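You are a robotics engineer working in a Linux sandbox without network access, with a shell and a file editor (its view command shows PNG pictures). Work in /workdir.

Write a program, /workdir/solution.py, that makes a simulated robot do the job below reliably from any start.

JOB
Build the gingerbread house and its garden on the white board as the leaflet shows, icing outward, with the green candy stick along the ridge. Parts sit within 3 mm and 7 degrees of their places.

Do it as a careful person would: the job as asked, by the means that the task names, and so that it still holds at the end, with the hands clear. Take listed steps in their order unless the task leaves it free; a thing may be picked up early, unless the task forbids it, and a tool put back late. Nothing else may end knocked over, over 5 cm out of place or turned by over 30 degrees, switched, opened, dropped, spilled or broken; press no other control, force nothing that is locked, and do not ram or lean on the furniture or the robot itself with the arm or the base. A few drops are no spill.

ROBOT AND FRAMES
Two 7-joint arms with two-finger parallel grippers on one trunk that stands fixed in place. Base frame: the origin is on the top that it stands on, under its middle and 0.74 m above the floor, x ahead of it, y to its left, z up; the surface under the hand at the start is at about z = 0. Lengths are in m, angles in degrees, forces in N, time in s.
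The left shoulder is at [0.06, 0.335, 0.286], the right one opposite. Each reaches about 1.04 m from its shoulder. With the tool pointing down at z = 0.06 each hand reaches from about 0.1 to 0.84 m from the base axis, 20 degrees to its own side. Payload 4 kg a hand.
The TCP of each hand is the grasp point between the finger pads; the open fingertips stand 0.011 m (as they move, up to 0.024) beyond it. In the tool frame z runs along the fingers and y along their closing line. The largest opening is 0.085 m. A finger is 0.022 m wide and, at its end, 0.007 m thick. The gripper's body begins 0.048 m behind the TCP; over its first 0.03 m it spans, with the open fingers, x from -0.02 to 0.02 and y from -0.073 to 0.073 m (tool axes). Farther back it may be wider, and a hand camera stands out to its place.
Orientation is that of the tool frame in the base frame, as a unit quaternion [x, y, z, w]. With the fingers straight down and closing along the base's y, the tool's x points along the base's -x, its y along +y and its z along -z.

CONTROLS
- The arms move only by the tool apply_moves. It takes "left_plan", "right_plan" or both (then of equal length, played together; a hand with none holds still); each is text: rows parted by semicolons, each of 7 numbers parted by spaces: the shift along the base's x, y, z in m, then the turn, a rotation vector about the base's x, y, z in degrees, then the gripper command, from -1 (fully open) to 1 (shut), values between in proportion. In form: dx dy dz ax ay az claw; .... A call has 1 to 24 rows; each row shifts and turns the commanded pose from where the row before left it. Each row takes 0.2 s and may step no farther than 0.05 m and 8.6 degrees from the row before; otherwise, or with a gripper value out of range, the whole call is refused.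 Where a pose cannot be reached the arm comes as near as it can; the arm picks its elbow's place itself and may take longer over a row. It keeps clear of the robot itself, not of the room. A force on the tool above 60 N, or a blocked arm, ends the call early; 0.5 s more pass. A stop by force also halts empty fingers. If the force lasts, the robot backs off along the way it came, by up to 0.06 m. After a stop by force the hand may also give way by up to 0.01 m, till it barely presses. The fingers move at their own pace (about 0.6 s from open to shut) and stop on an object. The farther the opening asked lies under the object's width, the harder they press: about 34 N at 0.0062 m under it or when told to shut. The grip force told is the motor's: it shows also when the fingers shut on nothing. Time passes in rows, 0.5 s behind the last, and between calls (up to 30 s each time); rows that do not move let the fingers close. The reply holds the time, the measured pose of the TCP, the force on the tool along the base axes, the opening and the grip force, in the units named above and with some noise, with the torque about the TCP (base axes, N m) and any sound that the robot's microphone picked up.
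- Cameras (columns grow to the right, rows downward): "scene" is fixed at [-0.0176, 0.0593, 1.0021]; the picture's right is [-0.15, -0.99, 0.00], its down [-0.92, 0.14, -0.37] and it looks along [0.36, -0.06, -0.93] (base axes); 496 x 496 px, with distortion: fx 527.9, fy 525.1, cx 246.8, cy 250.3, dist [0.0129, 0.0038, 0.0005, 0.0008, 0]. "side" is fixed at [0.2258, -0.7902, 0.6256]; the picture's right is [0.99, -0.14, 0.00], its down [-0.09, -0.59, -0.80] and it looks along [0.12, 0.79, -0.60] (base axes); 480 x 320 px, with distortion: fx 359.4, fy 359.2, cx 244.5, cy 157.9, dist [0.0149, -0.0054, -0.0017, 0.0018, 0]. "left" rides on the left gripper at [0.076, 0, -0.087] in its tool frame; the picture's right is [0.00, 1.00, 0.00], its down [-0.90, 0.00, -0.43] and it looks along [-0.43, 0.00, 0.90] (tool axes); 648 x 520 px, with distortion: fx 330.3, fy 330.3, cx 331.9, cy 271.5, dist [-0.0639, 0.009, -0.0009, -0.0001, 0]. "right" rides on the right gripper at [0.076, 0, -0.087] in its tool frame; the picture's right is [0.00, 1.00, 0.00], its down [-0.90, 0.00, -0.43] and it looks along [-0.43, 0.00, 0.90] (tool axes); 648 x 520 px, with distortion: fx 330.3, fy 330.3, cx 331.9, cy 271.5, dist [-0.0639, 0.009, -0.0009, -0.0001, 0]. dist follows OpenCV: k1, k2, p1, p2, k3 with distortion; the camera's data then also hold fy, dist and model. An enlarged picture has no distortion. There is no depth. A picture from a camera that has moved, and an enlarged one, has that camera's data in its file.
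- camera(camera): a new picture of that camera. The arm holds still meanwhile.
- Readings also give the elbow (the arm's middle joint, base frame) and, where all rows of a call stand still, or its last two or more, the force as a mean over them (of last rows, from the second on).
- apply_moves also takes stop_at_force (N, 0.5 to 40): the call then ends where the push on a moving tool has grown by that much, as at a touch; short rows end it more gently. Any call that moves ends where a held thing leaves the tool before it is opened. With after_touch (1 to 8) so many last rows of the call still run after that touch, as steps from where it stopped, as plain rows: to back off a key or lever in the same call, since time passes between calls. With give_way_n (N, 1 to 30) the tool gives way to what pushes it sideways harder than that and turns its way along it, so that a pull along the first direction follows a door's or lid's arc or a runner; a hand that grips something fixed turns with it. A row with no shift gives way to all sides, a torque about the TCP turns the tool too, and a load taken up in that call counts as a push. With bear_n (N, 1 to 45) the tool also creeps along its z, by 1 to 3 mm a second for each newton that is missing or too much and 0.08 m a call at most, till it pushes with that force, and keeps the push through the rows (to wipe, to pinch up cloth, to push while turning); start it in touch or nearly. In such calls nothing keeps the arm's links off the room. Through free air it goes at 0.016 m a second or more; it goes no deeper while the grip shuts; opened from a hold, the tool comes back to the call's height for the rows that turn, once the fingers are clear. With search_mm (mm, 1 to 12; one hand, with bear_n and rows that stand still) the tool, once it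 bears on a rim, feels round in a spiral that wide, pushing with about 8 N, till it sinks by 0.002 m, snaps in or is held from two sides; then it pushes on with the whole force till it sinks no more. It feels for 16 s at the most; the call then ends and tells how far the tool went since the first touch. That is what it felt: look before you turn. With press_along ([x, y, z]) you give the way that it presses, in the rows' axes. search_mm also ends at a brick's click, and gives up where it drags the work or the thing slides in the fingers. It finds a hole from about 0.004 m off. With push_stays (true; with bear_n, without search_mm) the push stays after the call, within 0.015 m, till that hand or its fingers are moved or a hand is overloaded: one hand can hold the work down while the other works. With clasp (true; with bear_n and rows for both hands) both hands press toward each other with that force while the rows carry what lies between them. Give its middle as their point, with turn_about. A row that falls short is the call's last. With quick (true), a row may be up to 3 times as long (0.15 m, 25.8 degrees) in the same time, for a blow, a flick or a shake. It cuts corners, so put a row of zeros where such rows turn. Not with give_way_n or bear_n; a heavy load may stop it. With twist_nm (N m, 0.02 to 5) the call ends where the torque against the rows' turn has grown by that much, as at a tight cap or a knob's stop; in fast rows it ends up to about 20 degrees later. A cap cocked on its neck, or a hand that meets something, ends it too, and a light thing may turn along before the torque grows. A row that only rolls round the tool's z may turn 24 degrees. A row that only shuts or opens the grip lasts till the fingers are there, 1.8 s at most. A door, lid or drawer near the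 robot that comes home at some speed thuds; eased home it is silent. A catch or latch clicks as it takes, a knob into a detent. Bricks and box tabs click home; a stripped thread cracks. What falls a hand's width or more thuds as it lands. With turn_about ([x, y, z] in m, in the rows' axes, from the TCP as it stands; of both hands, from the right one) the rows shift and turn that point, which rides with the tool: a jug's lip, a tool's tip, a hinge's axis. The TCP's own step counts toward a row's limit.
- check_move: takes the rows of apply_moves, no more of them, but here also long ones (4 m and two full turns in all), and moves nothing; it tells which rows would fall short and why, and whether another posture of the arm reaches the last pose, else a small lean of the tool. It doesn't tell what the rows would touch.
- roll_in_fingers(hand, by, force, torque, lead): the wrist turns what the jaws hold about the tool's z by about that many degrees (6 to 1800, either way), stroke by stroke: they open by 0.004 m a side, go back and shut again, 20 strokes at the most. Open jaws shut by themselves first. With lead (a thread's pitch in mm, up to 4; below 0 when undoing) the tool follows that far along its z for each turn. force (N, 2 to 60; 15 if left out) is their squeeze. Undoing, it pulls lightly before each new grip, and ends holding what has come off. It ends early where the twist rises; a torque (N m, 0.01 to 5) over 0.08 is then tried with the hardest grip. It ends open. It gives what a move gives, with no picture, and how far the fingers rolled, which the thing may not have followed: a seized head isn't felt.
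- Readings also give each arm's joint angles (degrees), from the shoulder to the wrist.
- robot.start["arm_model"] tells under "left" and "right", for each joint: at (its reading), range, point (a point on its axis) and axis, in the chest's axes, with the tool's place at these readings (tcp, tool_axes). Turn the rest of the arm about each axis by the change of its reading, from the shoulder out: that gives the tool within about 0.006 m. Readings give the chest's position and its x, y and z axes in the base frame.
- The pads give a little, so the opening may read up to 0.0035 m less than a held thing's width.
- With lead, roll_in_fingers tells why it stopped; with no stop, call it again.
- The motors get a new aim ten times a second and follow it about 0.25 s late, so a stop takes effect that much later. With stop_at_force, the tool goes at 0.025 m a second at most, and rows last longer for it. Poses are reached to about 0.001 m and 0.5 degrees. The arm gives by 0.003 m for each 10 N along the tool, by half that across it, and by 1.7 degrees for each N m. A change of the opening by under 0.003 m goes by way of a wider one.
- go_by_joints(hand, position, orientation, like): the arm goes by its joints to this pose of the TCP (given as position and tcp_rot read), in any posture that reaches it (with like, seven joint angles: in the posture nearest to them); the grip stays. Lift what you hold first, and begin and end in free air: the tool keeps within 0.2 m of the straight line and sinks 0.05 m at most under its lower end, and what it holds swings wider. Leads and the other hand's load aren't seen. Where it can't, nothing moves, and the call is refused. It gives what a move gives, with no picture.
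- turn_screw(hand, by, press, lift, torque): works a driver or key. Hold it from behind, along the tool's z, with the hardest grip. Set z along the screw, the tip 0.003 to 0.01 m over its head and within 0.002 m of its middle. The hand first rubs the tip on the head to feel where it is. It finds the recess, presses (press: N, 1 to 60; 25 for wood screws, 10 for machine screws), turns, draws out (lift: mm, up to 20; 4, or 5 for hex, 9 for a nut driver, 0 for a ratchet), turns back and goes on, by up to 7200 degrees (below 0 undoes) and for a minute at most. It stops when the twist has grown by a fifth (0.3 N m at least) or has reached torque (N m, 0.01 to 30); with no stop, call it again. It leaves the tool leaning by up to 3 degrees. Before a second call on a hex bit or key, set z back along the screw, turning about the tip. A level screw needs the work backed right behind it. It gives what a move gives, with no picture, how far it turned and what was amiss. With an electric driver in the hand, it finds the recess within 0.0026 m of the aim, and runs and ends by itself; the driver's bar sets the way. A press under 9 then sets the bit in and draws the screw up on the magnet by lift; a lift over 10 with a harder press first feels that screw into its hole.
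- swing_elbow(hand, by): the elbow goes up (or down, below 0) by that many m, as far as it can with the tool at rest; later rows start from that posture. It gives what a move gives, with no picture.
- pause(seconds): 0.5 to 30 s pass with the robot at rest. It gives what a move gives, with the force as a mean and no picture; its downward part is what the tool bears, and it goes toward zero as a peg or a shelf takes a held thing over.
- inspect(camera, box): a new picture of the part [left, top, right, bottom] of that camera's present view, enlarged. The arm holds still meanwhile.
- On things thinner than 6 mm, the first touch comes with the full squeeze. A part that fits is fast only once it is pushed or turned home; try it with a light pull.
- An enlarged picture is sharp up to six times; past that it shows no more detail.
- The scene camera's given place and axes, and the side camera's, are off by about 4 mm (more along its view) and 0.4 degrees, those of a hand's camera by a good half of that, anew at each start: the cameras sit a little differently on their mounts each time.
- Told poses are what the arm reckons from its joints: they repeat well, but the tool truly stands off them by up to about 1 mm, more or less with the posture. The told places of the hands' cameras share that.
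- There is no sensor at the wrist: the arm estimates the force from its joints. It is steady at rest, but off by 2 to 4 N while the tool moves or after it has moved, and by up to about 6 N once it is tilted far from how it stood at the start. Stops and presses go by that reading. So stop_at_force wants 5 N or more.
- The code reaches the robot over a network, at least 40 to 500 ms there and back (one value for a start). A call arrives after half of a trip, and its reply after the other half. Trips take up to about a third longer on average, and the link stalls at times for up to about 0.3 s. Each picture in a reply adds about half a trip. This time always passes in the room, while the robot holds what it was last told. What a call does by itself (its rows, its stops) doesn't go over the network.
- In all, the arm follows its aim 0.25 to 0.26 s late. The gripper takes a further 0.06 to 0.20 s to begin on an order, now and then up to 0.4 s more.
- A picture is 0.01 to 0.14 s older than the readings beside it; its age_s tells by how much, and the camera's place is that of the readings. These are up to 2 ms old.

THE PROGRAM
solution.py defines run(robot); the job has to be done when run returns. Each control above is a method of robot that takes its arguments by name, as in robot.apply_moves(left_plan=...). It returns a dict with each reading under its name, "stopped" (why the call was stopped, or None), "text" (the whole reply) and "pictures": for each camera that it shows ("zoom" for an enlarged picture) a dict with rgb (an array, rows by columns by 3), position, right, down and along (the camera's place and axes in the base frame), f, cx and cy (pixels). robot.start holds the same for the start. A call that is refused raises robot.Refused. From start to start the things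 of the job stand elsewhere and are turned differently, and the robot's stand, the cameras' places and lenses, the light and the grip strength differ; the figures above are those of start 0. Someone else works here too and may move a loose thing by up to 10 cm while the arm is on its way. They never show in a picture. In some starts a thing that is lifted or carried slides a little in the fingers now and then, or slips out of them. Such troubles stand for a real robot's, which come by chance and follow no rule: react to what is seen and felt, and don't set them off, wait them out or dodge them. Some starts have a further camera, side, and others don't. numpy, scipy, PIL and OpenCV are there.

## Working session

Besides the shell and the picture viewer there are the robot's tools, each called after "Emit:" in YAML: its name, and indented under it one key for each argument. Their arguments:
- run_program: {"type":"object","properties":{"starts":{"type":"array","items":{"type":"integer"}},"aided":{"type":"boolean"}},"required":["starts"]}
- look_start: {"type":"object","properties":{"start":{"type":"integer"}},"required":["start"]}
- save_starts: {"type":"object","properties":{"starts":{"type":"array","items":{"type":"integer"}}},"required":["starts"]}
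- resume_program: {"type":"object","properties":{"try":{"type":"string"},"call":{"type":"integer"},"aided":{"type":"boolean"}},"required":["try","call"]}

Start 0 reads:
clock: 0.0
left_position: [0.4242, 0.1773, 0.2545]
left_tcp_rot: [-0.001, 1.0, 0.0, 0.0]
left_ft_force: [0.0, 0.0, 0.0]
left_torque: [0.0, 0.0, 0.0]
left_gripper_width: 0.0852
left_grasp_force: 0.1
left_joint angles: [-5.1, 18.7, -36.7, 98.2, 12.0, 67.1, 145.1]
left_elbow: [0.1901, 0.3479, 0.6861]
right_position: [0.4085, -0.2102, 0.3469]
right_tcp_rot: [-0.001, 1.0, 0.0, 0.0]
right_ft_force: [0.0, 0.0, 0.0]
right_torque: [0.0, 0.0, 0.0]
right_gripper_width: 0.0852
right_grasp_force: 0.1
right_joint angles: [-33.9, 20.7, -73.3, 89.2, 19.8, 84.9, 139.9]
right_elbow: [0.173, -0.418, 0.6819]
chest position: [-0.0001, -0.0002, 0.2857]
chest axes: [[1.0, 0.0004, 0.0], [-0.0004, 1.0, 0.0], [0.0, 0.0, 1.0]]
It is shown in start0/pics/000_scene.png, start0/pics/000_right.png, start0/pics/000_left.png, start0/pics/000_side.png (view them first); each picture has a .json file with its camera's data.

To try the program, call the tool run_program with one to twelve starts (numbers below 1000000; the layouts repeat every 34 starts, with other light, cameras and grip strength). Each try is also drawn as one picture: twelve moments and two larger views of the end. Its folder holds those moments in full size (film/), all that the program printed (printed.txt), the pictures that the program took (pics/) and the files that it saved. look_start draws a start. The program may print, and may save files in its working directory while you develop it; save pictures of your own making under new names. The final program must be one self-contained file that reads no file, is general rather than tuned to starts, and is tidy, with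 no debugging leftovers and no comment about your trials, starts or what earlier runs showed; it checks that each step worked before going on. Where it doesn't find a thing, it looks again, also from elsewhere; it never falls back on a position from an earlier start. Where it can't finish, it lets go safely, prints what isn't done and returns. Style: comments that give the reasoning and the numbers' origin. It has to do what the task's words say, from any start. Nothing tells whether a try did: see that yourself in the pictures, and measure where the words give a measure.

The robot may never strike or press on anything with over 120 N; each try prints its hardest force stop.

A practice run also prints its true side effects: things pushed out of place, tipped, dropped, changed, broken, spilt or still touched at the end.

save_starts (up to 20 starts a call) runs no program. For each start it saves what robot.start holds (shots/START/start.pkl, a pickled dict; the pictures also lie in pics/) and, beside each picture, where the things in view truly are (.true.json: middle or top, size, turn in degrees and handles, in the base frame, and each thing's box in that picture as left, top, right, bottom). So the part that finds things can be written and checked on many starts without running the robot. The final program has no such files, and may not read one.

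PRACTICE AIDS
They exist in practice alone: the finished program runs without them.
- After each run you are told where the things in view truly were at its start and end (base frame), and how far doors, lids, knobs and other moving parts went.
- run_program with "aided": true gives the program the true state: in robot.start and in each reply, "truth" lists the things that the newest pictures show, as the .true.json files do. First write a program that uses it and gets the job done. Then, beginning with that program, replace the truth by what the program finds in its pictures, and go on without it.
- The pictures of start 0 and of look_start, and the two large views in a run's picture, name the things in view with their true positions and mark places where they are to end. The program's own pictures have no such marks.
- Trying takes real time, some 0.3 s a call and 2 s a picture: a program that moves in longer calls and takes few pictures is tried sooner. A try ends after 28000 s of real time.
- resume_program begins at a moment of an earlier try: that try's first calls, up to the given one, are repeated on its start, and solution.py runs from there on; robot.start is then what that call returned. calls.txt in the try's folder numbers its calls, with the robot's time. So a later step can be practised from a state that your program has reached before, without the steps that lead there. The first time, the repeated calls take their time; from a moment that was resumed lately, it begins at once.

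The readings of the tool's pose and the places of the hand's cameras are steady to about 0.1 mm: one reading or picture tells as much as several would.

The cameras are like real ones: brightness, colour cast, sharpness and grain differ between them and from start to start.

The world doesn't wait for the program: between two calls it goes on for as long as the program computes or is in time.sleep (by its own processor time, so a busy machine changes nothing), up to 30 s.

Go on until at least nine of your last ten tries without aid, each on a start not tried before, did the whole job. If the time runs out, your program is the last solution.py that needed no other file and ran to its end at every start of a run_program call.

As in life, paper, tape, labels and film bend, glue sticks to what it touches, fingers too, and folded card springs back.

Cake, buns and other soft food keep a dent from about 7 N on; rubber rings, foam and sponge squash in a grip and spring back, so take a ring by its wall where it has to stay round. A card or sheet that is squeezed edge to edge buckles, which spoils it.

```bash
cd /workdir; ls -laR . | head -50; cat start0/pics/*.json; nproc; free -g; python3 -c "import cv2,scipy,numpy;print(cv2.__version__,scipy.__version__,numpy.__version__)"; pip list 2>/dev/null
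```

```text
.:
total 16
drwxr-xr-x  4 agent agent 4096 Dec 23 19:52 .
drwxr-xr-x 22 root  root  4096 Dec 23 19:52 ..
drwxr-xr-x  2 agent agent 4096 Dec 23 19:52 pics
drwxr-xr-x  3 agent agent 4096 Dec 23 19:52 start0

./pics:
total 8
drwxr-xr-x 2 agent agent 4096 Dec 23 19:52 .
drwxr-xr-x 4 agent agent 4096 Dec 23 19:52 ..

./start0:
total 12
drwxr-xr-x 3 agent agent 4096 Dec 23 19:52 .
drwxr-xr-x 4 agent agent 4096 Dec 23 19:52 ..
drwxr-xr-x 2 agent agent 4096 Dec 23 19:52 pics

./start0/pics:
total 1540
drwxr-xr-x 2 agent agent   4096 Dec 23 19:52 .
drwxr-xr-x 3 agent agent   4096 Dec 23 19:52 ..
-rw-r--r-- 1 agent agent    273 Jan  1  1970 000_left.json
-rw-r--r-- 1 agent agent 419884 Jan  1  1970 000_left.png
-rw-r--r-- 1 agent agent    274 Jan  1  1970 000_right.json
-rw-r--r-- 1 agent agent 489505 Jan  1  1970 000_right.png
-rw-r--r-- 1 agent agent    276 Jan  1  1970 000_scene.json
-rw-r--r-- 1 agent agent 399310 Jan  1  1970 000_scene.png
-rw-r--r-- 1 agent agent    278 Jan  1  1970 000_side.json
-rw-r--r-- 1 agent agent 235504 Jan  1  1970 000_side.png
{"position": [0.3484, 0.1773, 0.3411], "right": [-0.0016, 1.0, -0.0014], "down": [0.903, 0.002, 0.4297], "along": [0.4297, -0.0006, -0.903], "f": 330.3, "cx": 331.9, "cy": 271.5, "fy": 330.3, "dist": [-0.0639, 0.009, -0.0009, -0.0001, 0], "model": "radial", "age_s": 0.047}{"position": [0.3335, -0.2091, 0.4331], "right": [-0.002, 1.0, -0.0006], "down": [0.9026, 0.002, 0.4304], "along": [0.4304, 0.0003, -0.9026], "f": 330.3, "cx": 331.9, "cy": 271.5, "fy": 330.3, "dist": [-0.0639, 0.009, -0.0009, -0.0001, 0], "model": "radial", "age_s": 0.028}{"position": [-0.0176, 0.0593, 1.0021], "right": [-0.1541, -0.9881, 0.0], "down": [-0.9183, 0.1432, -0.369], "along": [0.3646, -0.0569, -0.9294], "f": 527.9, "cx": 246.8, "cy":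 250.3, "fy": 525.1, "dist": [0.0129, 0.0038, 0.0005, 0.0008, 0], "model": "radial", "age_s": 0.047}{"position": [0.2258, -0.7902, 0.6256], "right": [0.9895, -0.1448, 0.0], "down": [-0.0864, -0.5903, -0.8025], "along": [0.1162, 0.7941, -0.5966], "f": 359.4, "cx": 244.5, "cy": 157.9, "fy": 359.2, "dist": [0.0149, -0.0054, -0.0017, 0.0018, 0], "model": "radial", "age_s": 0.021}2
               total        used        free      shared  buff/cache   available
Mem:               3           0           3           0           0           3
Swap:              0           0           0
4.12.0 1.16.1 2.3.5
```

View /workdir/start0/pics/000_scene.png

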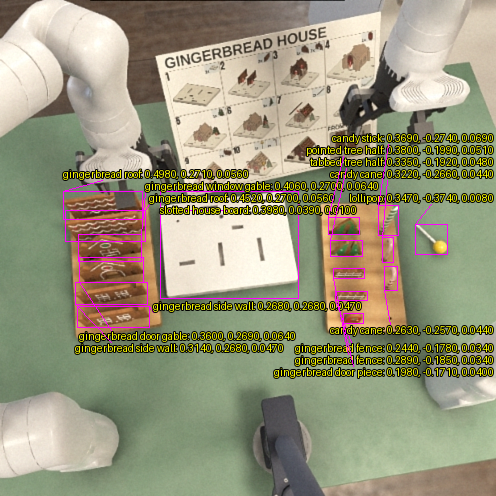

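View /workdir/start0/pics/000_right.png

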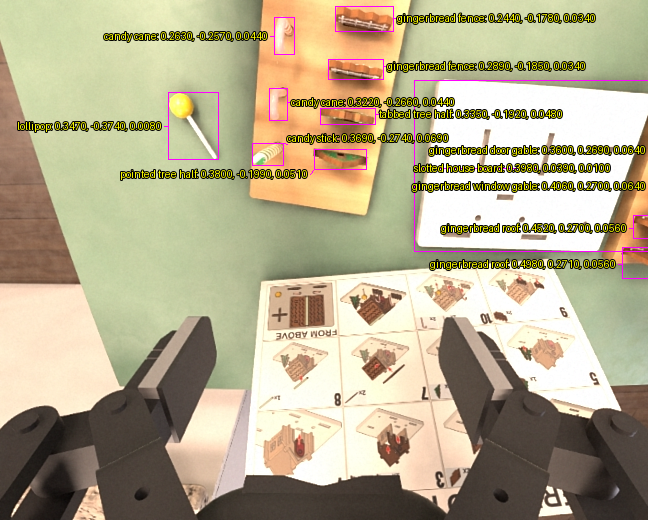

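View /workdir/start0/pics/000_left.png

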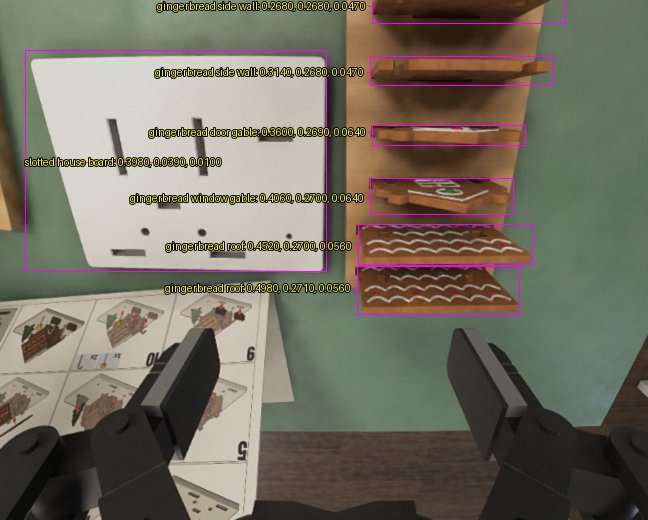

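View /workdir/start0/pics/000_side.png

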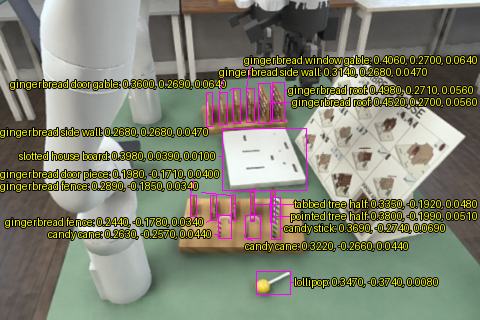

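Emit:
save_starts:
  starts: [0,1,2,3,4,5,6,7,8,9,10,11,12,13,14,15,16,17,18,19]

```text
shots/0: start.pkl, pics/000_scene.true.json, pics/000_right.true.json, pics/000_left.true.json, pics/000_side.true.json
shots/1: start.pkl, pics/000_scene.true.json, pics/000_right.true.json, pics/000_left.true.json, pics/000_side.true.json
shots/2: start.pkl, pics/000_scene.true.json, pics/000_right.true.json, pics/000_left.true.json, pics/000_side.true.json
shots/3: start.pkl, pics/000_scene.true.json, pics/000_right.true.json, pics/000_left.true.json, pics/000_side.true.json
shots/4: start.pkl, pics/000_scene.true.json, pics/000_right.true.json, pics/000_left.true.json, pics/000_side.true.json
shots/5: start.pkl, pics/000_scene.true.json, pics/000_right.true.json, pics/000_left.true.json, pics/000_side.true.json
shots/6: start.pkl, pics/000_scene.true.json, pics/000_right.true.json, pics/000_left.true.json, pics/000_side.true.json
shots/7: start.pkl, pics/000_scene.true.json, pics/000_right.true.json, pics/000_left.true.json, pics/000_side.true.json
shots/8: start.pkl, pics/000_scene.true.json, pics/000_right.true.json, pics/000_left.true.json, pics/000_side.true.json
shots/9: start.pkl, pics/000_scene.true.json, pics/000_right.true.json, pics/000_left.true.json, pics/000_side.true.json
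shots/10: start.pkl, pics/000_scene.true.json, pics/000_right.true.json, pics/000_left.true.json, pics/000_side.true.json
shots/11: start.pkl, pics/000_scene.true.json, pics/000_right.true.json, pics/000_left.true.json, pics/000_side.true.json
shots/12: start.pkl, pics/000_scene.true.json, pics/000_right.true.json, pics/000_left.true.json, pics/000_side.true.json
shots/13: start.pkl, pics/000_scene.true.json, pics/000_right.true.json, pics/000_left.true.json, pics/000_side.true.json
shots/14: start.pkl, pics/000_scene.true.json, pics/000_right.true.json, pics/000_left.true.json, pics/000_side.true.json
shots/15: start.pkl, pics/000_scene.true.json, pics/000_right.true.json, pics/000_left.true.json, pics/000_side.true.json
shots/16: start.pkl, pics/000_scene.true.json, pics/000_right.true.json, pics/000_left.true.json, pics/000_side.true.json
shots/17: start.pkl, pics/000_scene.true.json, pics/000_right.true.json, pics/000_left.true.json, pics/000_side.true.json
shots/18: start.pkl, pics/000_scene.true.json, pics/000_right.true.json, pics/000_left.true.json, pics/000_side.true.json
shots/19: start.pkl, pics/000_scene.true.json, pics/000_right.true.json, pics/000_left.true.json, pics/000_side.true.json
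```

```bash
cd /workdir; ls -R shots | head -40; cat shots/0/pics/*scene*.true.json
```

```text
shots:
0
1
10
11
12
13
14
15
16
17
18
19
2
3
4
5
6
7
8
9

shots/0:
pics
start.pkl

shots/0/pics:
000_left.json
000_left.png
000_left.true.json
000_right.json
000_right.png
000_right.true.json
000_scene.json
000_scene.png
000_scene.true.json
000_side.json
000_side.png
000_side.true.json

{"time_s": 0.0, "things": [{"name": "slotted house board", "centre": [0.398, 0.039, 0.01], "size": [0.26, 0.2, 0.02], "yaw": 89.0, "tilt": 0, "foot_top_z": [0.0, 0.02], "box": [160, 191, 298, 298]}, {"name": "gingerbread side wall", "centre": [0.268, 0.268, 0.047], "size": [0.12, 0.069, 0.007], "yaw": -89.0, "tilt": 90, "foot_top_z": [0.012, 0.081], "box": [77, 306, 149, 327]}, {"name": "gingerbread door gable", "centre": [0.36, 0.269, 0.064], "size": [0.112, 0.106, 0.007], "yaw": -89.0, "tilt": 90, "foot_top_z": [0.011, 0.117], "box": [79, 257, 143, 282]}, {"name": "gingerbread roof", "centre": [0.452, 0.27, 0.056], "size": [0.136, 0.09, 0.007], "yaw": -89.0, "tilt": 90, "foot_top_z": [0.011, 0.101], "box": [65, 210, 145, 241]}, {"name": "gingerbread fence", "centre": [0.244, -0.178, 0.034], "size": [0.056, 0.044, 0.007], "yaw": -99.0, "tilt": 90, "foot_top_z": [0.012, 0.056], "box": [335, 291, 367, 300]}, {"name": "candy cane", "centre": [0.263, -0.257, 0.044], "size": [0.033, 0.008, 0.081], "yaw": -9.0, "tilt": 2, "foot_top_z": [0.003, 0.085], "box": [384, 266, 397, 290]}, {"name": "gingerbread side wall", "centre": [0.314, 0.268, 0.047], "size": [0.12, 0.069, 0.007], "yaw": -89.0, "tilt": 90, "foot_top_z": [0.012, 0.081], "box": [75, 282, 147, 304]}, {"name": "gingerbread window gable", "centre": [0.406, 0.27, 0.064], "size": [0.112, 0.106, 0.007], "yaw": -89.0, "tilt": 90, "foot_top_z":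 [0.011, 0.117], "box": [78, 234, 141, 261]}, {"name": "gingerbread roof", "centre": [0.498, 0.271, 0.056], "size": [0.136, 0.09, 0.007], "yaw": -89.0, "tilt": 90, "foot_top_z": [0.011, 0.101], "box": [63, 191, 142, 219]}, {"name": "gingerbread fence", "centre": [0.289, -0.185, 0.034], "size": [0.056, 0.044, 0.007], "yaw": -99.0, "tilt": 90, "foot_top_z": [0.012, 0.056], "box": [333, 268, 364, 278]}, {"name": "candy cane", "centre": [0.322, -0.266, 0.044], "size": [0.033, 0.008, 0.081], "yaw": -9.0, "tilt": 3, "foot_top_z": [0.003, 0.085], "box": [382, 237, 393, 262]}, {"name": "gingerbread door piece", "centre": [0.198, -0.171, 0.04], "size": [0.032, 0.056, 0.007], "yaw": -99.0, "tilt": 90, "foot_top_z": [0.012, 0.068], "box": [343, 313, 363, 323]}, {"name": "tabbed tree half", "centre": [0.335, -0.192, 0.048], "size": [0.062, 0.072, 0.007], "yaw": -99.0, "tilt": 90, "foot_top_z": [0.012, 0.084], "box": [330, 240, 362, 256]}, {"name": "pointed tree half", "centre": [0.38, -0.199, 0.051], "size": [0.062, 0.08, 0.007], "yaw": -99.0, "tilt": 90, "foot_top_z": [0.011, 0.091], "box": [328, 217, 359, 234]}, {"name": "lollipop", "centre": [0.347, -0.374, 0.008], "size": [0.026, 0.026, 0.08], "yaw": -66.0, "tilt": 81, "foot_top_z": [-0.013, 0.03], "box": [415, 224, 447, 254]}, {"name": "candy stick", "centre": [0.369, -0.274, 0.069], "size": [0.011, 0.011, 0.13], "yaw": -9.0, "tilt": 0, "foot_top_z": [0.004, 0.134], "box": [378, 205, 398, 235]}]}
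```

Emit:
save_starts:
  starts: [20,21,22,23,24,25,26,27,28,29,30,31,32,33,34,35]

```text
shots/20: start.pkl, pics/000_scene.true.json, pics/000_right.true.json, pics/000_left.true.json, pics/000_side.true.json
shots/21: start.pkl, pics/000_scene.true.json, pics/000_right.true.json, pics/000_left.true.json, pics/000_side.true.json
shots/22: start.pkl, pics/000_scene.true.json, pics/000_right.true.json, pics/000_left.true.json, pics/000_side.true.json
shots/23: start.pkl, pics/000_scene.true.json, pics/000_right.true.json, pics/000_left.true.json, pics/000_side.true.json
shots/24: start.pkl, pics/000_scene.true.json, pics/000_right.true.json, pics/000_left.true.json, pics/000_side.true.json
shots/25: start.pkl, pics/000_scene.true.json, pics/000_right.true.json, pics/000_left.true.json, pics/000_side.true.json
shots/26: start.pkl, pics/000_scene.true.json, pics/000_right.true.json, pics/000_left.true.json, pics/000_side.true.json
shots/27: start.pkl, pics/000_scene.true.json, pics/000_right.true.json, pics/000_left.true.json, pics/000_side.true.json
shots/28: start.pkl, pics/000_scene.true.json, pics/000_right.true.json, pics/000_left.true.json, pics/000_side.true.json
shots/29: start.pkl, pics/000_scene.true.json, pics/000_right.true.json, pics/000_left.true.json, pics/000_side.true.json
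shots/30: start.pkl, pics/000_scene.true.json, pics/000_right.true.json, pics/000_left.true.json, pics/000_side.true.json
shots/31: start.pkl, pics/000_scene.true.json, pics/000_right.true.json, pics/000_left.true.json, pics/000_side.true.json
shots/32: start.pkl, pics/000_scene.true.json, pics/000_right.true.json, pics/000_left.true.json, pics/000_side.true.json
shots/33: start.pkl, pics/000_scene.true.json, pics/000_right.true.json, pics/000_left.true.json, pics/000_side.true.json
shots/34: start.pkl, pics/000_scene.true.json, pics/000_right.true.json, pics/000_left.true.json, pics/000_side.true.json
shots/35: start.pkl, pics/000_scene.true.json, pics/000_right.true.json, pics/000_left.true.json, pics/000_side.true.json
```

```bash
cd /workdir; mkdir -p v; cat > mont.py <<'E'
import sys,cv2,numpy as np
def mont(files,cols,out,scale=1):
    ims=[cv2.imread(f) if isinstance(f,str) else f for f in files]
    ims=[cv2.resize(i,None,fx=scale,fy=scale,interpolation=cv2.INTER_AREA if scale<1 else cv2.INTER_CUBIC) for i in ims]
    h=max(i.shape[0] for i in ims);w=max(i.shape[1] for i in ims)
    rows=(len(ims)+cols-1)//cols
    M=np.zeros((rows*h,cols*w,3),np.uint8)
    for k,i in enumerate(ims):
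        M[k//cols*h:k//cols*h+i.shape[0],k%cols*w:k%cols*w+i.shape[1]]=i
    cv2.imwrite(out,M)
if __name__=='__main__':
    mont(sys.argv[4:],int(sys.argv[2]),sys.argv[1],float(sys.argv[3]))
E
python3 mont.py v/m1.png 4 1 $(for i in 0 1 2 3 4 5 6 7 8 9 10 11; do echo shots/$i/pics/000_scene.png; done)
python3 - <<'E'
import pickle
s=pickle.load(open('shots/0/start.pkl','rb'))
for k,v in s.items():
    if k=='pictures':
        for c,p in v.items(): print(c,{a:(b if a!='rgb' else b.shape) for a,b in p.items()})
    else: print(k,v)
E
```

```text
stopped None
text clock: 0.0
left_position: [0.4242, 0.1773, 0.2545]
left_tcp_rot: [-0.001, 1.0, 0.0, 0.0]
left_ft_force: [0.0, 0.0, 0.0]
left_torque: [0.0, 0.0, 0.0]
left_gripper_width: 0.0852
left_grasp_force: 0.1
left_joint angles: [-5.1, 18.7, -36.7, 98.2, 12.0, 67.1, 145.1]
left_elbow: [0.1901, 0.3479, 0.6861]
right_position: [0.4085, -0.2102, 0.3469]
right_tcp_rot: [-0.001, 1.0, 0.0, 0.0]
right_ft_force: [0.0, 0.0, 0.0]
right_torque: [0.0, 0.0, 0.0]
right_gripper_width: 0.0852
right_grasp_force: 0.1
right_joint angles: [-33.9, 20.7, -73.3, 89.2, 19.8, 84.9, 139.9]
right_elbow: [0.173, -0.418, 0.6819]
chest position: [-0.0001, -0.0002, 0.2857]
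chest axes: [[1.0, 0.0004, 0.0], [-0.0004, 1.0, 0.0], [0.0, 0.0, 1.0]]
clock 0.0
left_position [0.4242, 0.1773, 0.2545]
left_tcp_rot [-0.001, 1.0, 0.0, 0.0]
left_ft_force [0.0, 0.0, 0.0]
left_torque [0.0, 0.0, 0.0]
left_gripper_width 0.0852
left_grasp_force 0.1
left_joint angles [-5.1, 18.7, -36.7, 98.2, 12.0, 67.1, 145.1]
left_elbow [0.1901, 0.3479, 0.6861]
right_position [0.4085, -0.2102, 0.3469]
right_tcp_rot [-0.001, 1.0, 0.0, 0.0]
right_ft_force [0.0, 0.0, 0.0]
right_torque [0.0, 0.0, 0.0]
right_gripper_width 0.0852
right_grasp_force 0.1
right_joint angles [-33.9, 20.7, -73.3, 89.2, 19.8, 84.9, 139.9]
right_elbow [0.173, -0.418, 0.6819]
chest position [-0.0001, -0.0002, 0.2857]
chest axes [[1.0, 0.0004, 0.0], [-0.0004, 1.0, 0.0], [0.0, 0.0, 1.0]]
scene {'position': array([-0.0176,  0.0593,  1.0021]), 'right': array([-0.1541, -0.9881,  0.    ]), 'down': array([-0.9183,  0.1432, -0.369 ]), 'along': array([ 0.3646, -0.0569, -0.9294]), 'f': 527.9, 'cx': 246.8, 'cy': 250.3, 'fy': 525.1, 'dist': array([0.0129, 0.0038, 0.0005, 0.0008, 0.    ]), 'model': 'radial', 'age_s': 0.047, 'rgb': (496, 496, 3)}
right {'position': array([ 0.3335, -0.2091,  0.4331]), 'right': array([-2.e-03,  1.e+00, -6.e-04]), 'down': array([0.9026, 0.002 , 0.4304]), 'along': array([ 4.304e-01,  3.000e-04, -9.026e-01]), 'f': 330.3, 'cx': 331.9, 'cy': 271.5, 'fy': 330.3, 'dist': array([-0.0639,  0.009 , -0.0009, -0.0001,  0.    ]), 'model': 'radial', 'age_s': 0.028, 'rgb': (520, 648, 3)}
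left {'position': array([0.3484, 0.1773, 0.3411]), 'right': array([-0.0016,  1.    , -0.0014]), 'down': array([0.903 , 0.002 , 0.4297]), 'along': array([ 4.297e-01, -6.000e-04, -9.030e-01]), 'f': 330.3, 'cx': 331.9, 'cy': 271.5, 'fy': 330.3, 'dist': array([-0.0639,  0.009 , -0.0009, -0.0001,  0.    ]), 'model': 'radial', 'age_s': 0.047, 'rgb': (520, 648, 3)}
side {'position': array([ 0.2258, -0.7902,  0.6256]), 'right': array([ 0.9895, -0.1448,  0.    ]), 'down': array([-0.0864, -0.5903, -0.8025]), 'along': array([ 0.1162,  0.7941, -0.5966]), 'f': 359.4, 'cx': 244.5, 'cy': 157.9, 'fy': 359.2, 'dist': array([ 0.0149, -0.0054, -0.0017,  0.0018,  0.    ]), 'model': 'radial', 'age_s': 0.021, 'rgb': (320, 480, 3)}
arm_model {'left': {'at': [-5.09, 18.7, -36.68, 98.23, 12.0, 67.05, 145.11], 'range': [[-175.0, 175.0], [-126.0, 126.0], [-175.0, 175.0], [2.0, 145.0], [-175.0, 175.0], [-117.0, 117.0], [-175.0, 175.0]], 'point': [[0.06, 0.33, -0.1283], [0.0595, 0.3354, 0.0], [0.1261, 0.3477, 0.1993], [0.1902, 0.3483, 0.3998], [0.3445, 0.2332, 0.3197], [0.4245, 0.1773, 0.2784], [0.4243, 0.1772, 0.1109]], 'axis': [[0.0, 0.0, -1.0], [-0.0887, 0.9961, 0.0], [0.3193, 0.0285, 0.9472], [0.4924, 0.8491, -0.1915], [0.7556, -0.5262, -0.3901], [0.5714, 0.8207, -0.0001], [-0.0002, 0.0001, -1.0]], 'slides': [False, False, False, False, False, False, False], 'tcp': [0.4243, 0.1772, -0.0311], 'tool_axes': [[-1.0, -0.0007, 0.0002], [-0.0007, 1.0, 0.0001], [-0.0002, 0.0001, -1.0]]}, 'right': {'at': [-33.85, 20.66, -73.33, 89.19, 19.84, 84.9, 139.86], 'range': [[-175.0, 175.0], [-126.0, 126.0], [-175.0, 175.0], [2.0, 145.0], [-175.0, 175.0], [-117.0, 117.0], [-175.0, 175.0]], 'point': [[0.06, -0.33, -0.1283], [0.057, -0.3345, 0.0], [0.1151, -0.3811, 0.1969], [0.173, -0.4177, 0.3959], [0.3278, -0.279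, 0.3797], [0.4083, -0.2107, 0.3704], [0.4083, -0.2105, 0.2029]], 'axis': [[0.0, 0.0, 1.0], [0.557, 0.8305, 0.0], [-0.293, 0.1965, -0.9357], [-0.5846, 0.7375, 0.338], [-0.7606, -0.6432, 0.088], [-0.6457, 0.7636, -0.0001], [-0.0007, -0.0005, 1.0]], 'slides': [False, False, False, False, False, False, False], 'tcp': [0.4084, -0.2104, 0.0609], 'tool_axes': [[-1.0, -0.0014, -0.0007], [-0.0014, 1.0, 0.0005], [0.0007, 0.0005, -1.0]]}}
```

View /workdir/v/m1.png

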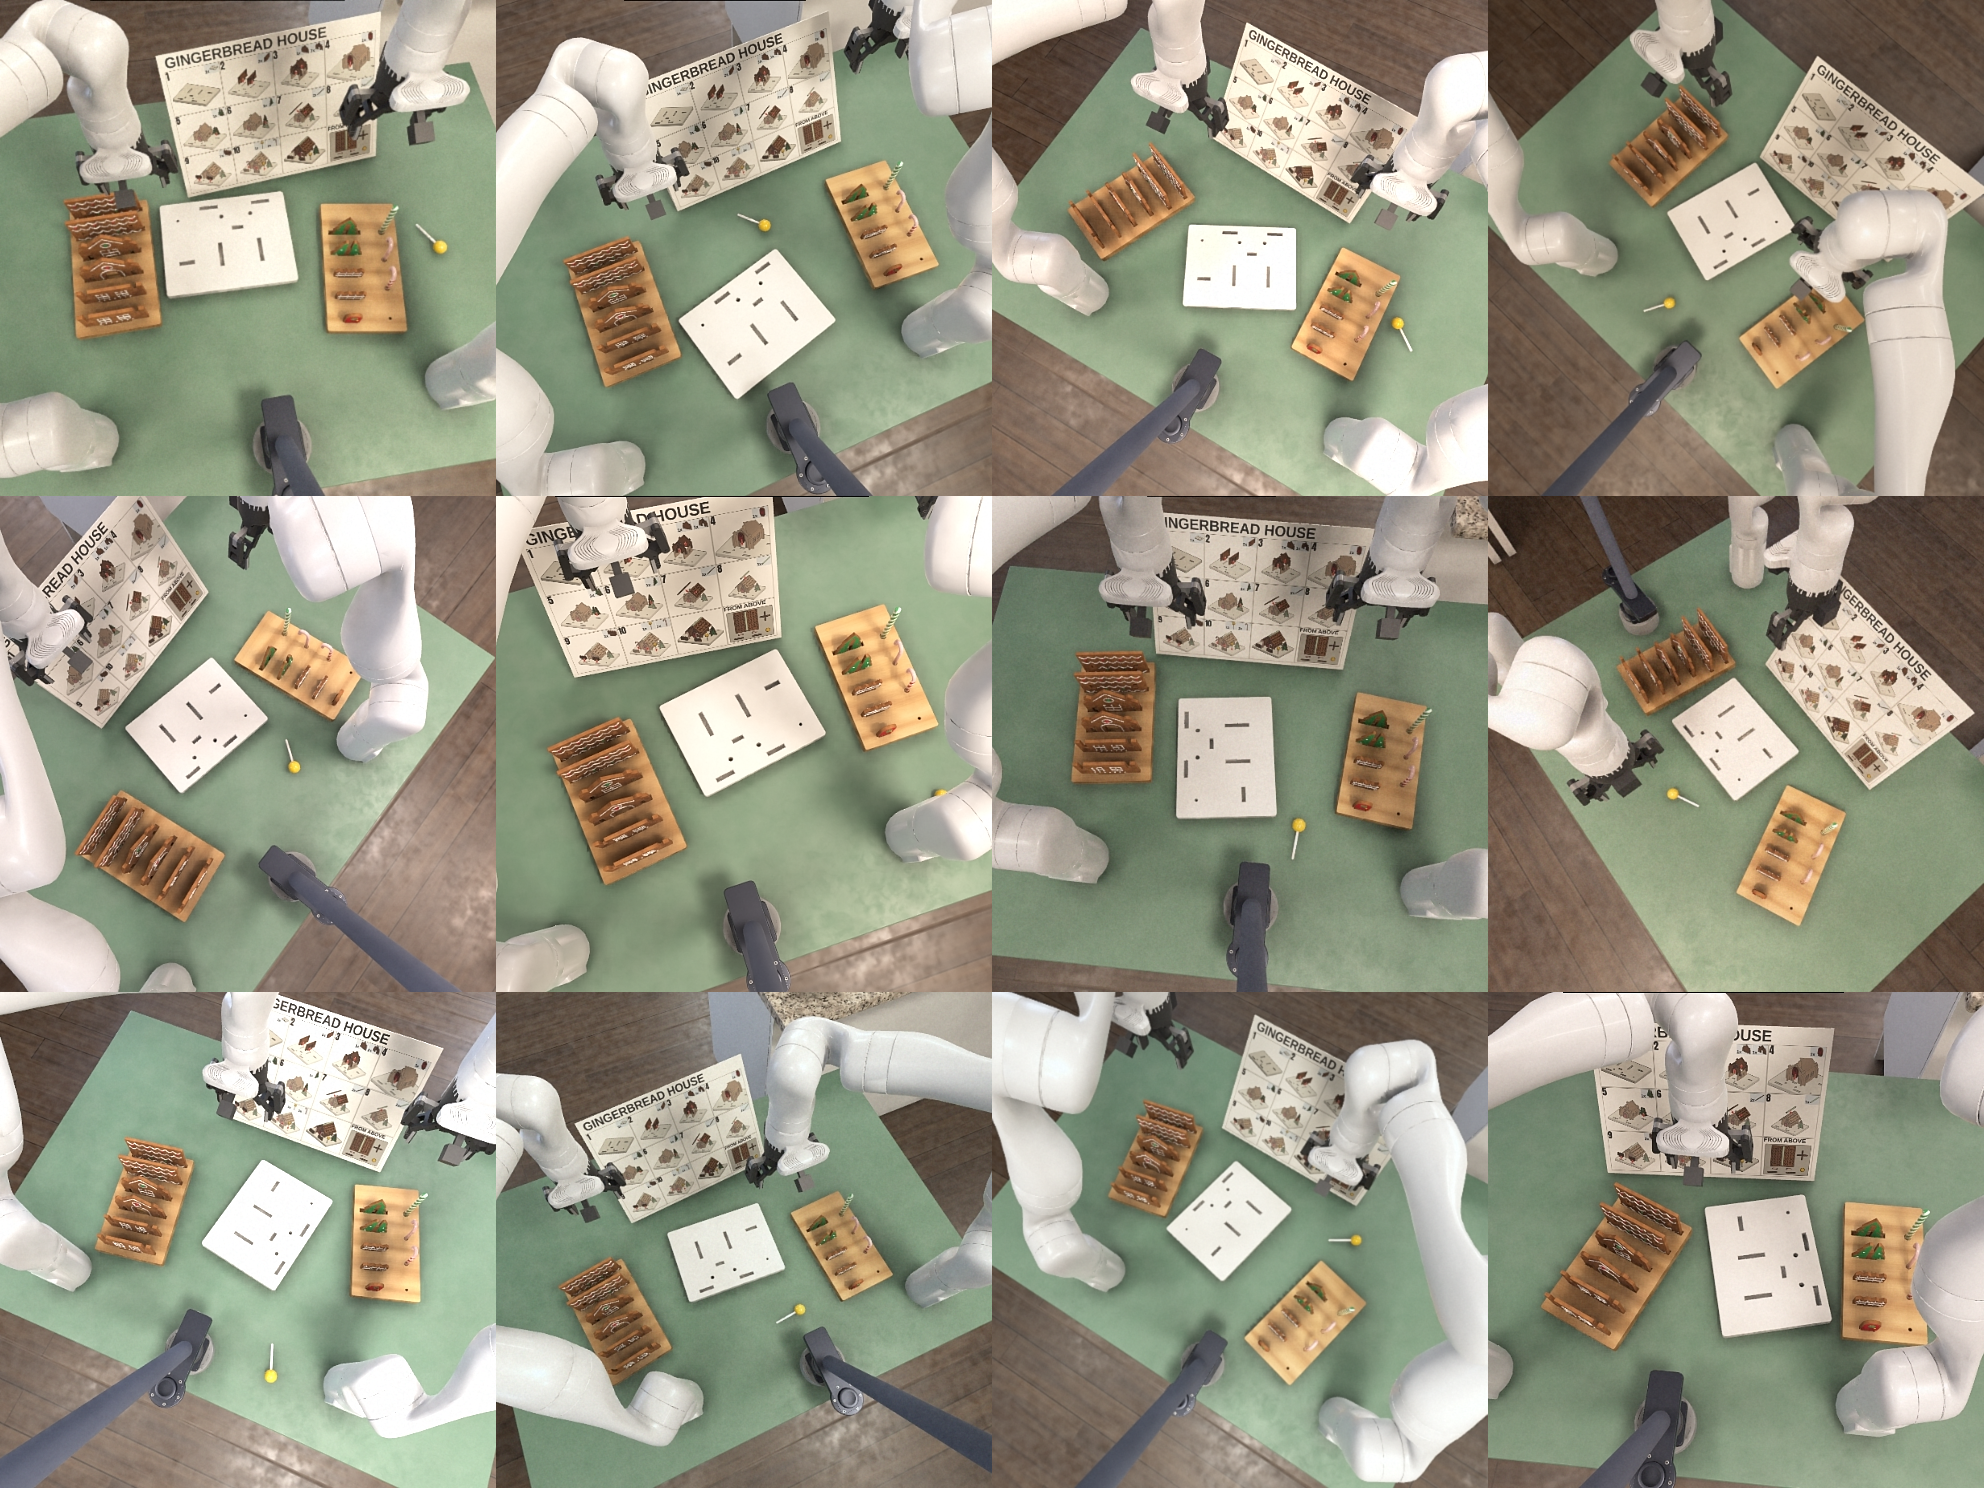

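```bash
cd /workdir; python3 - <<'E'
import json,glob,pickle,numpy as np
for s in range(36):
    th={}
    t=json.load(open(f'shots/{s}/pics/000_scene.true.json'))['things']
    st=pickle.load(open(f'shots/{s}/start.pkl','rb'))
    def g(n):
        r=[x for x in t if x['name']==n]
        return ' '.join('(%.3f %.3f %.3f y%4.0f)'%(*x['centre'],x['yaw']) for x in r) or '---'
    print(s,len(t),'B',g('slotted house board'),'G',g('gingerbread door gable'),'T',g('tabbed tree half'),'L',g('lollipop'),'side' in st['pictures'], st['pictures']['scene']['position'], st['chest position'])
print(set(x['name'] for f in glob.glob('shots/*/pics/*.true.json') for x in json.load(open(f))['things']))
E
cat > solution.py <<'E'
def run(robot):
    robot.apply_moves(left_plan=";".join(["-0.01 0.04 0.02 0 0 0 -1"]*6), right_plan=";".join(["-0.01 -0.04 0.0 0 0 0 -1"]*6))
    r=robot.camera(camera="scene")
    for b in ([150,5,390,205],[155,50,245,130],[225,40,315,120],[300,25,390,110],[160,95,250,170],[230,80,320,160],[300,65,390,145],[170,130,255,205],[235,120,320,195],[300,105,385,185],[150,180,310,310],[55,185,175,345],[310,195,455,340]):
        r=robot.inspect(camera="scene",box=b)
        print(r['text']); print({k:(v if k!='rgb' else v.shape) for k,v in r['pictures']['zoom'].items()})
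E
```

```text
0 16 B (0.398 0.039 0.010 y  89) G (0.360 0.269 0.064 y -89) T (0.335 -0.192 0.048 y -99) L (0.347 -0.374 0.008 y -66) True [-0.0176  0.0593  1.0021] [-0.0001, -0.0002, 0.2857]
1 16 B (0.216 -0.020 0.010 y 105) G (0.320 0.228 0.064 y -91) T (0.337 -0.329 0.048 y -93) L (0.427 -0.103 0.008 y -52) True [0.0442 0.0898 1.048 ] [0.0001, -0.0, 0.2859]
2 16 B (0.287 0.049 0.010 y 117) G (0.275 0.371 0.064 y-114) T (0.333 -0.185 0.048 y -90) L (0.326 -0.350 0.008 y 145) True [ 0.0259 -0.0849  1.0454] [0.0001, -0.0, 0.2859]
3 16 B (0.350 0.149 0.010 y -16) G (0.352 0.393 0.064 y -92) T (0.299 -0.134 0.048 y-100) L (0.072 0.131 0.008 y  62) True [0.2081 0.0066 1.0333] [-0.0002, -0.0, 0.2858]
4 16 B (0.370 -0.134 0.010 y-100) G (0.237 0.146 0.064 y -83) T (0.291 -0.360 0.048 y -85) L (0.157 -0.208 0.008 y-130) True [ 0.1187 -0.0017  1.0101] [0.0002, -0.0, 0.2859]
5 16 B (0.363 -0.102 0.010 y -80) G (0.266 0.161 0.064 y -83) T (0.392 -0.347 0.048 y -89) L (0.085 -0.426 0.008 y 126) True [ 0.0799 -0.0086  1.0482] [-0.0, 0.0001, 0.2859]
6 16 B (0.294 0.078 0.010 y-173) G (0.326 0.317 0.064 y -83) T (0.346 -0.219 0.048 y -98) L (0.136 -0.079 0.008 y  85) True [-0.0064  0.0218  0.9846] [-0.0001, 0.0001, 0.2857]
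7 16 B (0.438 -0.010 0.010 y   0) G (0.184 -0.032 0.064 y  -5) T (0.701 -0.070 0.048 y  26) L (0.488 -0.202 0.008 y -64) True [ 0.7181 -0.2315  0.9728] [0.0001, 0.0, 0.2859]
8 16 B (0.335 -0.043 0.010 y -11) G (0.243 0.236 0.064 y -81) T (0.410 -0.274 0.048 y -73) L (0.044 -0.168 0.008 y -73) True [-3.000e-04 -1.239e-01  9.653e-01] [-0.0, -0.0, 0.286]
9 16 B (0.357 0.096 0.010 y -94) G (0.279 0.407 0.064 y -82) T (0.273 -0.157 0.048 y -87) L (0.136 0.015 0.008 y   6) True [0.02   0.1966 1.0246] [-0.0001, -0.0001, 0.2858]
10 16 B (0.334 0.137 0.010 y 168) G (0.346 0.381 0.064 y -78) T (0.241 -0.132 0.048 y-104) L (0.441 -0.142 0.008 y  27) True [ 0.0793 -0.0542  1.0192] [0.0002, -0.0, 0.2857]
11 16 B (0.306 -0.144 0.010 y  14) G (0.249 0.138 0.064 y-114) T (0.333 -0.335 0.048 y -90) L (0.241 -0.517 0.008 y -94) True [-0.0606 -0.1171  0.9978] [-0.0002, -0.0002, 0.2858]
12 16 B (0.336 0.004 0.010 y -12) G (0.274 0.302 0.064 y-118) T (0.364 -0.204 0.048 y -88) L (0.084 0.106 0.008 y-121) True [0.3135 0.1575 1.004 ] [-0.0001, 0.0, 0.2857]
13 16 B (0.388 -0.218 0.010 y-178) G (0.221 0.037 0.064 y -80) T (0.258 -0.459 0.048 y -92) L (0.194 -0.273 0.008 y  11) True [ 0.09   -0.0647  1.0315] [-0.0001, -0.0003, 0.2859]
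14 16 B (0.311 0.004 0.010 y -46) G (0.306 0.285 0.064 y -97) T (0.339 -0.231 0.048 y -91) L (0.256 -0.387 0.008 y  41) True [ 0.0854 -0.1809  1.0147] [0.0001, 0.0001, 0.286]
15 16 B (0.289 0.004 0.010 y -54) G (0.295 0.273 0.064 y -85) T (0.360 -0.248 0.048 y -79) L (0.090 -0.229 0.008 y 135) True [0.1186 0.006  1.0007] [0.0001, 0.0, 0.2857]
16 16 B (0.263 -0.116 0.010 y 180) G (0.330 -0.357 0.064 y  84) T (0.134 0.135 0.048 y  90) L (0.109 0.040 0.009 y 105) True [ 0.366  -0.2463  1.0065] [-0.0001, 0.0003, 0.2858]
17 16 B (0.338 -0.105 0.010 y -16) G (0.166 0.173 0.064 y -95) T (0.333 -0.335 0.048 y -90) L (0.206 -0.487 0.008 y 133) True [-0.0575  0.007   1.0048] [0.0001, 0.0001, 0.2858]
18 16 B (0.226 -0.107 0.010 y  46) G (0.205 0.169 0.064 y -94) T (0.283 -0.335 0.048 y -90) L (0.433 -0.521 0.009 y  37) True [-0.0257 -0.0614  1.0538] [-0.0, -0.0001, 0.2859]
19 16 B (0.371 -0.112 0.010 y -77) G (0.330 0.190 0.064 y-111) T (0.333 -0.335 0.048 y -90) L (0.366 -0.492 0.008 y -97) True [ 0.0182 -0.1143  1.0333] [0.0002, 0.0, 0.2858]
20 16 B (0.418 0.033 0.010 y 179) G (0.361 0.243 0.064 y -86) T (0.322 -0.226 0.048 y -88) L (0.202 -0.095 0.008 y-137) True [ 0.1933 -0.0162  1.0061] [0.0001, 0.0, 0.2857]
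21 16 B (0.348 -0.052 0.010 y 179) G (0.240 0.179 0.064 y -77) T (0.327 -0.257 0.048 y -67) L (0.122 -0.100 0.008 y -15) True [0.2915 0.034  1.0393] [0.0, -0.0, 0.2857]
22 16 B (0.305 -0.074 0.010 y-172) G (0.089 0.152 0.064 y -87) T (0.311 -0.287 0.048 y -90) L (0.023 -0.154 0.008 y 130) True [-0.0281  0.0702  0.9902] [-0.0001, -0.0001, 0.2857]
23 16 B (0.296 0.039 0.010 y  90) G (0.287 0.286 0.064 y -88) T (0.320 -0.222 0.048 y -92) L (0.119 -0.024 0.008 y 149) True [-0.0312 -0.0035  0.9568] [0.0002, 0.0001, 0.2857]
24 16 B (0.376 -0.239 0.010 y -84) G (0.225 0.038 0.064 y -98) T (0.253 -0.463 0.048 y -86) L (0.452 -0.533 0.008 y-138) True [ 0.0239 -0.0452  1.0337] [0.0, 0.0, 0.2857]
25 16 B (0.211 -0.037 0.010 y   1) G (0.274 0.217 0.064 y -98) T (0.296 -0.298 0.048 y -72) L (0.411 -0.108 0.008 y  82) True [-0.1475  0.1497  1.3423] [-0.0001, 0.0, 0.2856]
26 16 B (0.339 -0.044 0.010 y -95) G (0.270 0.252 0.064 y-114) T (0.340 -0.275 0.048 y-101) L (0.397 -0.352 0.062 y 118) True [-0.0495 -0.037   0.9583] [0.0, 0.0001, 0.286]
27 16 B (0.330 0.000 0.010 y -90) G (0.346 0.285 0.064 y -96) T (0.311 -0.241 0.048 y -68) L (0.141 -0.037 0.008 y-163) True [0.1458 0.043  1.015 ] [0.0001, 0.0, 0.2859]
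28 16 B (0.293 -0.102 0.010 y -93) G (0.234 0.180 0.064 y -84) T (0.323 -0.376 0.048 y -84) L (0.475 -0.451 0.008 y -37) True [ 0.3113 -0.2044  1.1007] [0.0, 0.0001, 0.2856]
29 16 B (0.336 -0.019 0.010 y   2) G (0.336 0.296 0.064 y-108) T (0.363 -0.242 0.048 y -93) L (0.369 -0.164 0.008 y-100) True [-0.0021  0.0151  0.9622] [0.0001, 0.0, 0.2856]
30 16 B (0.246 -0.001 0.010 y -16) G (0.313 0.280 0.064 y-107) T (0.337 -0.218 0.048 y -94) L (0.407 -0.380 0.008 y  51) True [ 0.0132 -0.0876  1.0471] [-0.0001, 0.0002, 0.2857]
31 16 B (0.219 0.063 0.010 y -11) G (0.290 0.292 0.064 y -85) T (0.357 -0.234 0.048 y -89) L (0.450 -0.128 0.008 y-132) True [-0.0405 -0.0556  0.9624] [0.0, -0.0, 0.2858]
32 16 B (0.400 0.140 0.010 y -12) G (0.246 0.389 0.064 y -92) T (0.246 -0.128 0.048 y -88) L (0.155 0.091 0.008 y -86) True [-0.068  -0.0041  0.9646] [0.0001, 0.0, 0.2859]
33 16 B (0.290 -0.002 0.010 y 177) G (0.288 0.231 0.064 y -95) T (0.357 -0.184 0.048 y -92) L (0.030 -0.119 0.008 y -79) True [0.0897 0.0892 0.9804] [-0.0002, -0.0001, 0.2858]
34 16 B (0.398 0.039 0.010 y  89) G (0.360 0.269 0.064 y -89) T (0.335 -0.192 0.048 y -99) L (0.347 -0.374 0.008 y -66) True [ 0.1466 -0.2325  1.0284] [0.0001, 0.0, 0.2858]
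35 16 B (0.216 -0.020 0.010 y 105) G (0.320 0.228 0.064 y -91) T (0.337 -0.329 0.048 y -93) L (0.427 -0.103 0.008 y -52) True [0.0938 0.0714 1.0275] [-0.0002, 0.0002, 0.2859]
{'tabbed tree half', 'gingerbread fence', 'slotted house board', 'gingerbread roof', 'lollipop', 'candy cane', 'gingerbread side wall', 'pointed tree half', 'candy stick', 'gingerbread door gable', 'gingerbread door piece', 'gingerbread window gable'}
```

Emit:
run_program:
  starts: [0]
  aided: true

```text
start 0: the program ran to its end; ended at 5 s after 15 calls; force stops 0; side effects: none; picture: runs/003_start0/film.png
truly, at the start (base frame, m): slotted house board middle [0.398, 0.039, 0.01], turned 89.0 degrees; gingerbread side wall middle [0.268, 0.268, 0.047], turned -89.0 degrees; gingerbread door gable middle [0.36, 0.269, 0.064], turned -89.0 degrees; gingerbread roof middle [0.452, 0.27, 0.056], turned -89.0 degrees; gingerbread fence middle [0.244, -0.178, 0.034], turned -99.0 degrees; candy cane middle [0.263, -0.257, 0.044], turned -9.0 degrees; gingerbread side wall middle [0.314, 0.268, 0.047], turned -89.0 degrees; gingerbread window gable middle [0.406, 0.27, 0.064], turned -89.0 degrees; gingerbread roof middle [0.498, 0.271, 0.056], turned -89.0 degrees; gingerbread fence middle [0.289, -0.185, 0.034], turned -99.0 degrees; candy cane middle [0.322, -0.266, 0.044], turned -9.0 degrees; gingerbread door piece middle [0.198, -0.171, 0.04], turned -99.0 degrees; tabbed tree half middle [0.335, -0.192, 0.048], turned -99.0 degrees; pointed tree half middle [0.38, -0.199, 0.051], turned -99.0 degrees; lollipop middle [0.347, -0.374, 0.008], turned -66.0 degrees; candy stick middle [0.369, -0.274, 0.069], turned -9.0 degrees
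truly, at the end (base frame, m): slotted house board middle [0.398, 0.039, 0.01], turned 89.0 degrees; gingerbread side wall middle [0.268, 0.268, 0.047], turned -89.0 degrees; gingerbread door gable middle [0.36, 0.269, 0.064], turned -89.0 degrees; gingerbread roof middle [0.452, 0.27, 0.056], turned -89.0 degrees; gingerbread fence middle [0.244, -0.178, 0.034], turned -99.0 degrees; candy cane middle [0.263, -0.257, 0.044], turned -9.0 degrees; gingerbread side wall middle [0.314, 0.268, 0.047], turned -89.0 degrees; gingerbread window gable middle [0.406, 0.27, 0.064], turned -89.0 degrees; gingerbread roof middle [0.498, 0.271, 0.056], turned -89.0 degrees; gingerbread fence middle [0.289, -0.185, 0.034], turned -99.0 degrees; candy cane middle [0.322, -0.266, 0.044], turned -9.0 degrees; gingerbread door piece middle [0.198, -0.171, 0.04], turned -99.0 degrees; tabbed tree half middle [0.335, -0.192, 0.048], turned -99.0 degrees; pointed tree half middle [0.38, -0.199, 0.051], turned -99.0 degrees; lollipop middle [0.347, -0.374, 0.008], turned -66.0 degrees; candy stick middle [0.369, -0.274, 0.069], turned -9.0 degrees
'cy': 900.0, 'age_s': 0.034, 'rgb': (496, 496, 3)}
5.51 times; it has an f, cx and cy of its own
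{'position': array([-0.0176,  0.0593,  1.0021]), 'right': array([-0.1541, -0.9881,  0.    ]), 'down': array([-0.9183,  0.1432, -0.369 ]), 'along': array([ 0.3646, -0.0569, -0.9294]), 'f': 2910.6, 'cx': 92.5, 'cy': 969.7, 'age_s': 0.031, 'rgb': (496, 496, 3)}
5.52 times; it has an f, cx and cy of its own
{'position': array([-0.0176,  0.0593,  1.0021]), 'right': array([-0.1541, -0.9881,  0.    ]), 'down': array([-0.9183,  0.1432, -0.369 ]), 'along': array([ 0.3646, -0.0569, -0.9294]), 'f': 2915.8, 'cx': -293.2, 'cy': 1053.7, 'age_s': 0.041, 'rgb': (496, 496, 3)}
5.84 times; it has an f, cx and cy of its own
{'position': array([-0.0176,  0.0593,  1.0021]), 'right': array([-0.1541, -0.9881,  0.    ]), 'down': array([-0.9183,  0.1432, -0.369 ]), 'along': array([ 0.3646, -0.0569, -0.9294]), 'f': 3081.3, 'cx': 448.0, 'cy': 733.6, 'age_s': 0.028, 'rgb': (496, 496, 3)}
5.84 times; it has an f, cx and cy of its own
{'position': array([-0.0176,  0.0593,  1.0021]), 'right': array([-0.1541, -0.9881,  0.    ]), 'down': array([-0.9183,  0.1432, -0.369 ]), 'along': array([ 0.3646, -0.0569, -0.9294]), 'f': 3081.3, 'cx': 68.9, 'cy': 792.2, 'age_s': 0.049, 'rgb': (496, 496, 3)}
5.85 times; it has an f, cx and cy of its own
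{'position': array([-0.0176,  0.0593,  1.0021]), 'right': array([-0.1541, -0.9881,  0.    ]), 'down': array([-0.9183,  0.1432, -0.369 ]), 'along': array([ 0.3646, -0.0569, -0.9294]), 'f': 3087.1, 'cx': -310.9, 'cy': 866.4, 'age_s': 0.026, 'rgb': (496, 496, 3)}
3.10 times; it has an f, cx and cy of its own
{'position': array([-0.0176,  0.0593,  1.0021]), 'right': array([-0.1541, -0.9881,  0.    ]), 'down': array([-0.9183,  0.1432, -0.369 ]), 'along': array([ 0.3646, -0.0569, -0.9294]), 'f': 1636.6, 'cx': 300.0, 'cy': 264.5, 'age_s': 0.046, 'rgb': (496, 496, 3)}
3.08 times; it has an f, cx and cy of its own
{'position': array([-0.0176,  0.0593,  1.0021]), 'right': array([-0.1541, -0.9881,  0.    ]), 'down': array([-0.9183,  0.1432, -0.369 ]), 'along': array([ 0.3646, -0.0569, -0.9294]), 'f': 1628.5, 'cx': 654.2, 'cy': 202.5, 'age_s': 0.033, 'rgb': (496, 496, 3)}
3.41 times; it has an f, cx and cy of its own
{'position': array([-0.0176,  0.0593,  1.0021]), 'right': array([-0.1541, -0.9881,  0.    ]), 'down': array([-0.9183,  0.1432, -0.369 ]), 'along': array([ 0.3646, -0.0569, -0.9294]), 'f': 1798.4, 'cx': -213.2, 'cy': 189.2, 'age_s': 0.02, 'rgb': (496, 496, 3)}
```

```bash
cd /workdir; ls runs/003_start0 runs/003_start0/*/; cd runs/003_start0/pics; python3 ../../../mont.py ../../../v/m1.png 3 1 $(ls *zoom.png | sed -n 2,10p); python3 ../../../mont.py ../../../v/m2.png 2 1.5 $(ls *zoom.png | sed -n '1p;11,13p')
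```

```text
runs/003_start0:
calls.txt
film
film.png
pics
printed.txt
solution.py

runs/003_start0/film/:
00_0s.png
01_0s.png
02_0s.png
03_4s.png
04_4s.png
05_4s.png
06_4s.png
07_4s.png
08_4s.png
09_5s.png
10_5s.png
11_5s.png

runs/003_start0/pics/:
000_left.json
000_left.png
000_right.json
000_right.png
000_scene.json
000_scene.png
000_side.json
000_side.png
002_scene.json
002_scene.png
003_zoom.json
003_zoom.png
004_zoom.json
004_zoom.png
005_zoom.json
005_zoom.png
006_zoom.json
006_zoom.png
007_zoom.json
007_zoom.png
008_zoom.json
008_zoom.png
009_zoom.json
009_zoom.png
010_zoom.json
010_zoom.png
011_zoom.json
011_zoom.png
012_zoom.json
012_zoom.png
013_zoom.json
013_zoom.png
014_zoom.json
014_zoom.png
015_zoom.json
015_zoom.png
```

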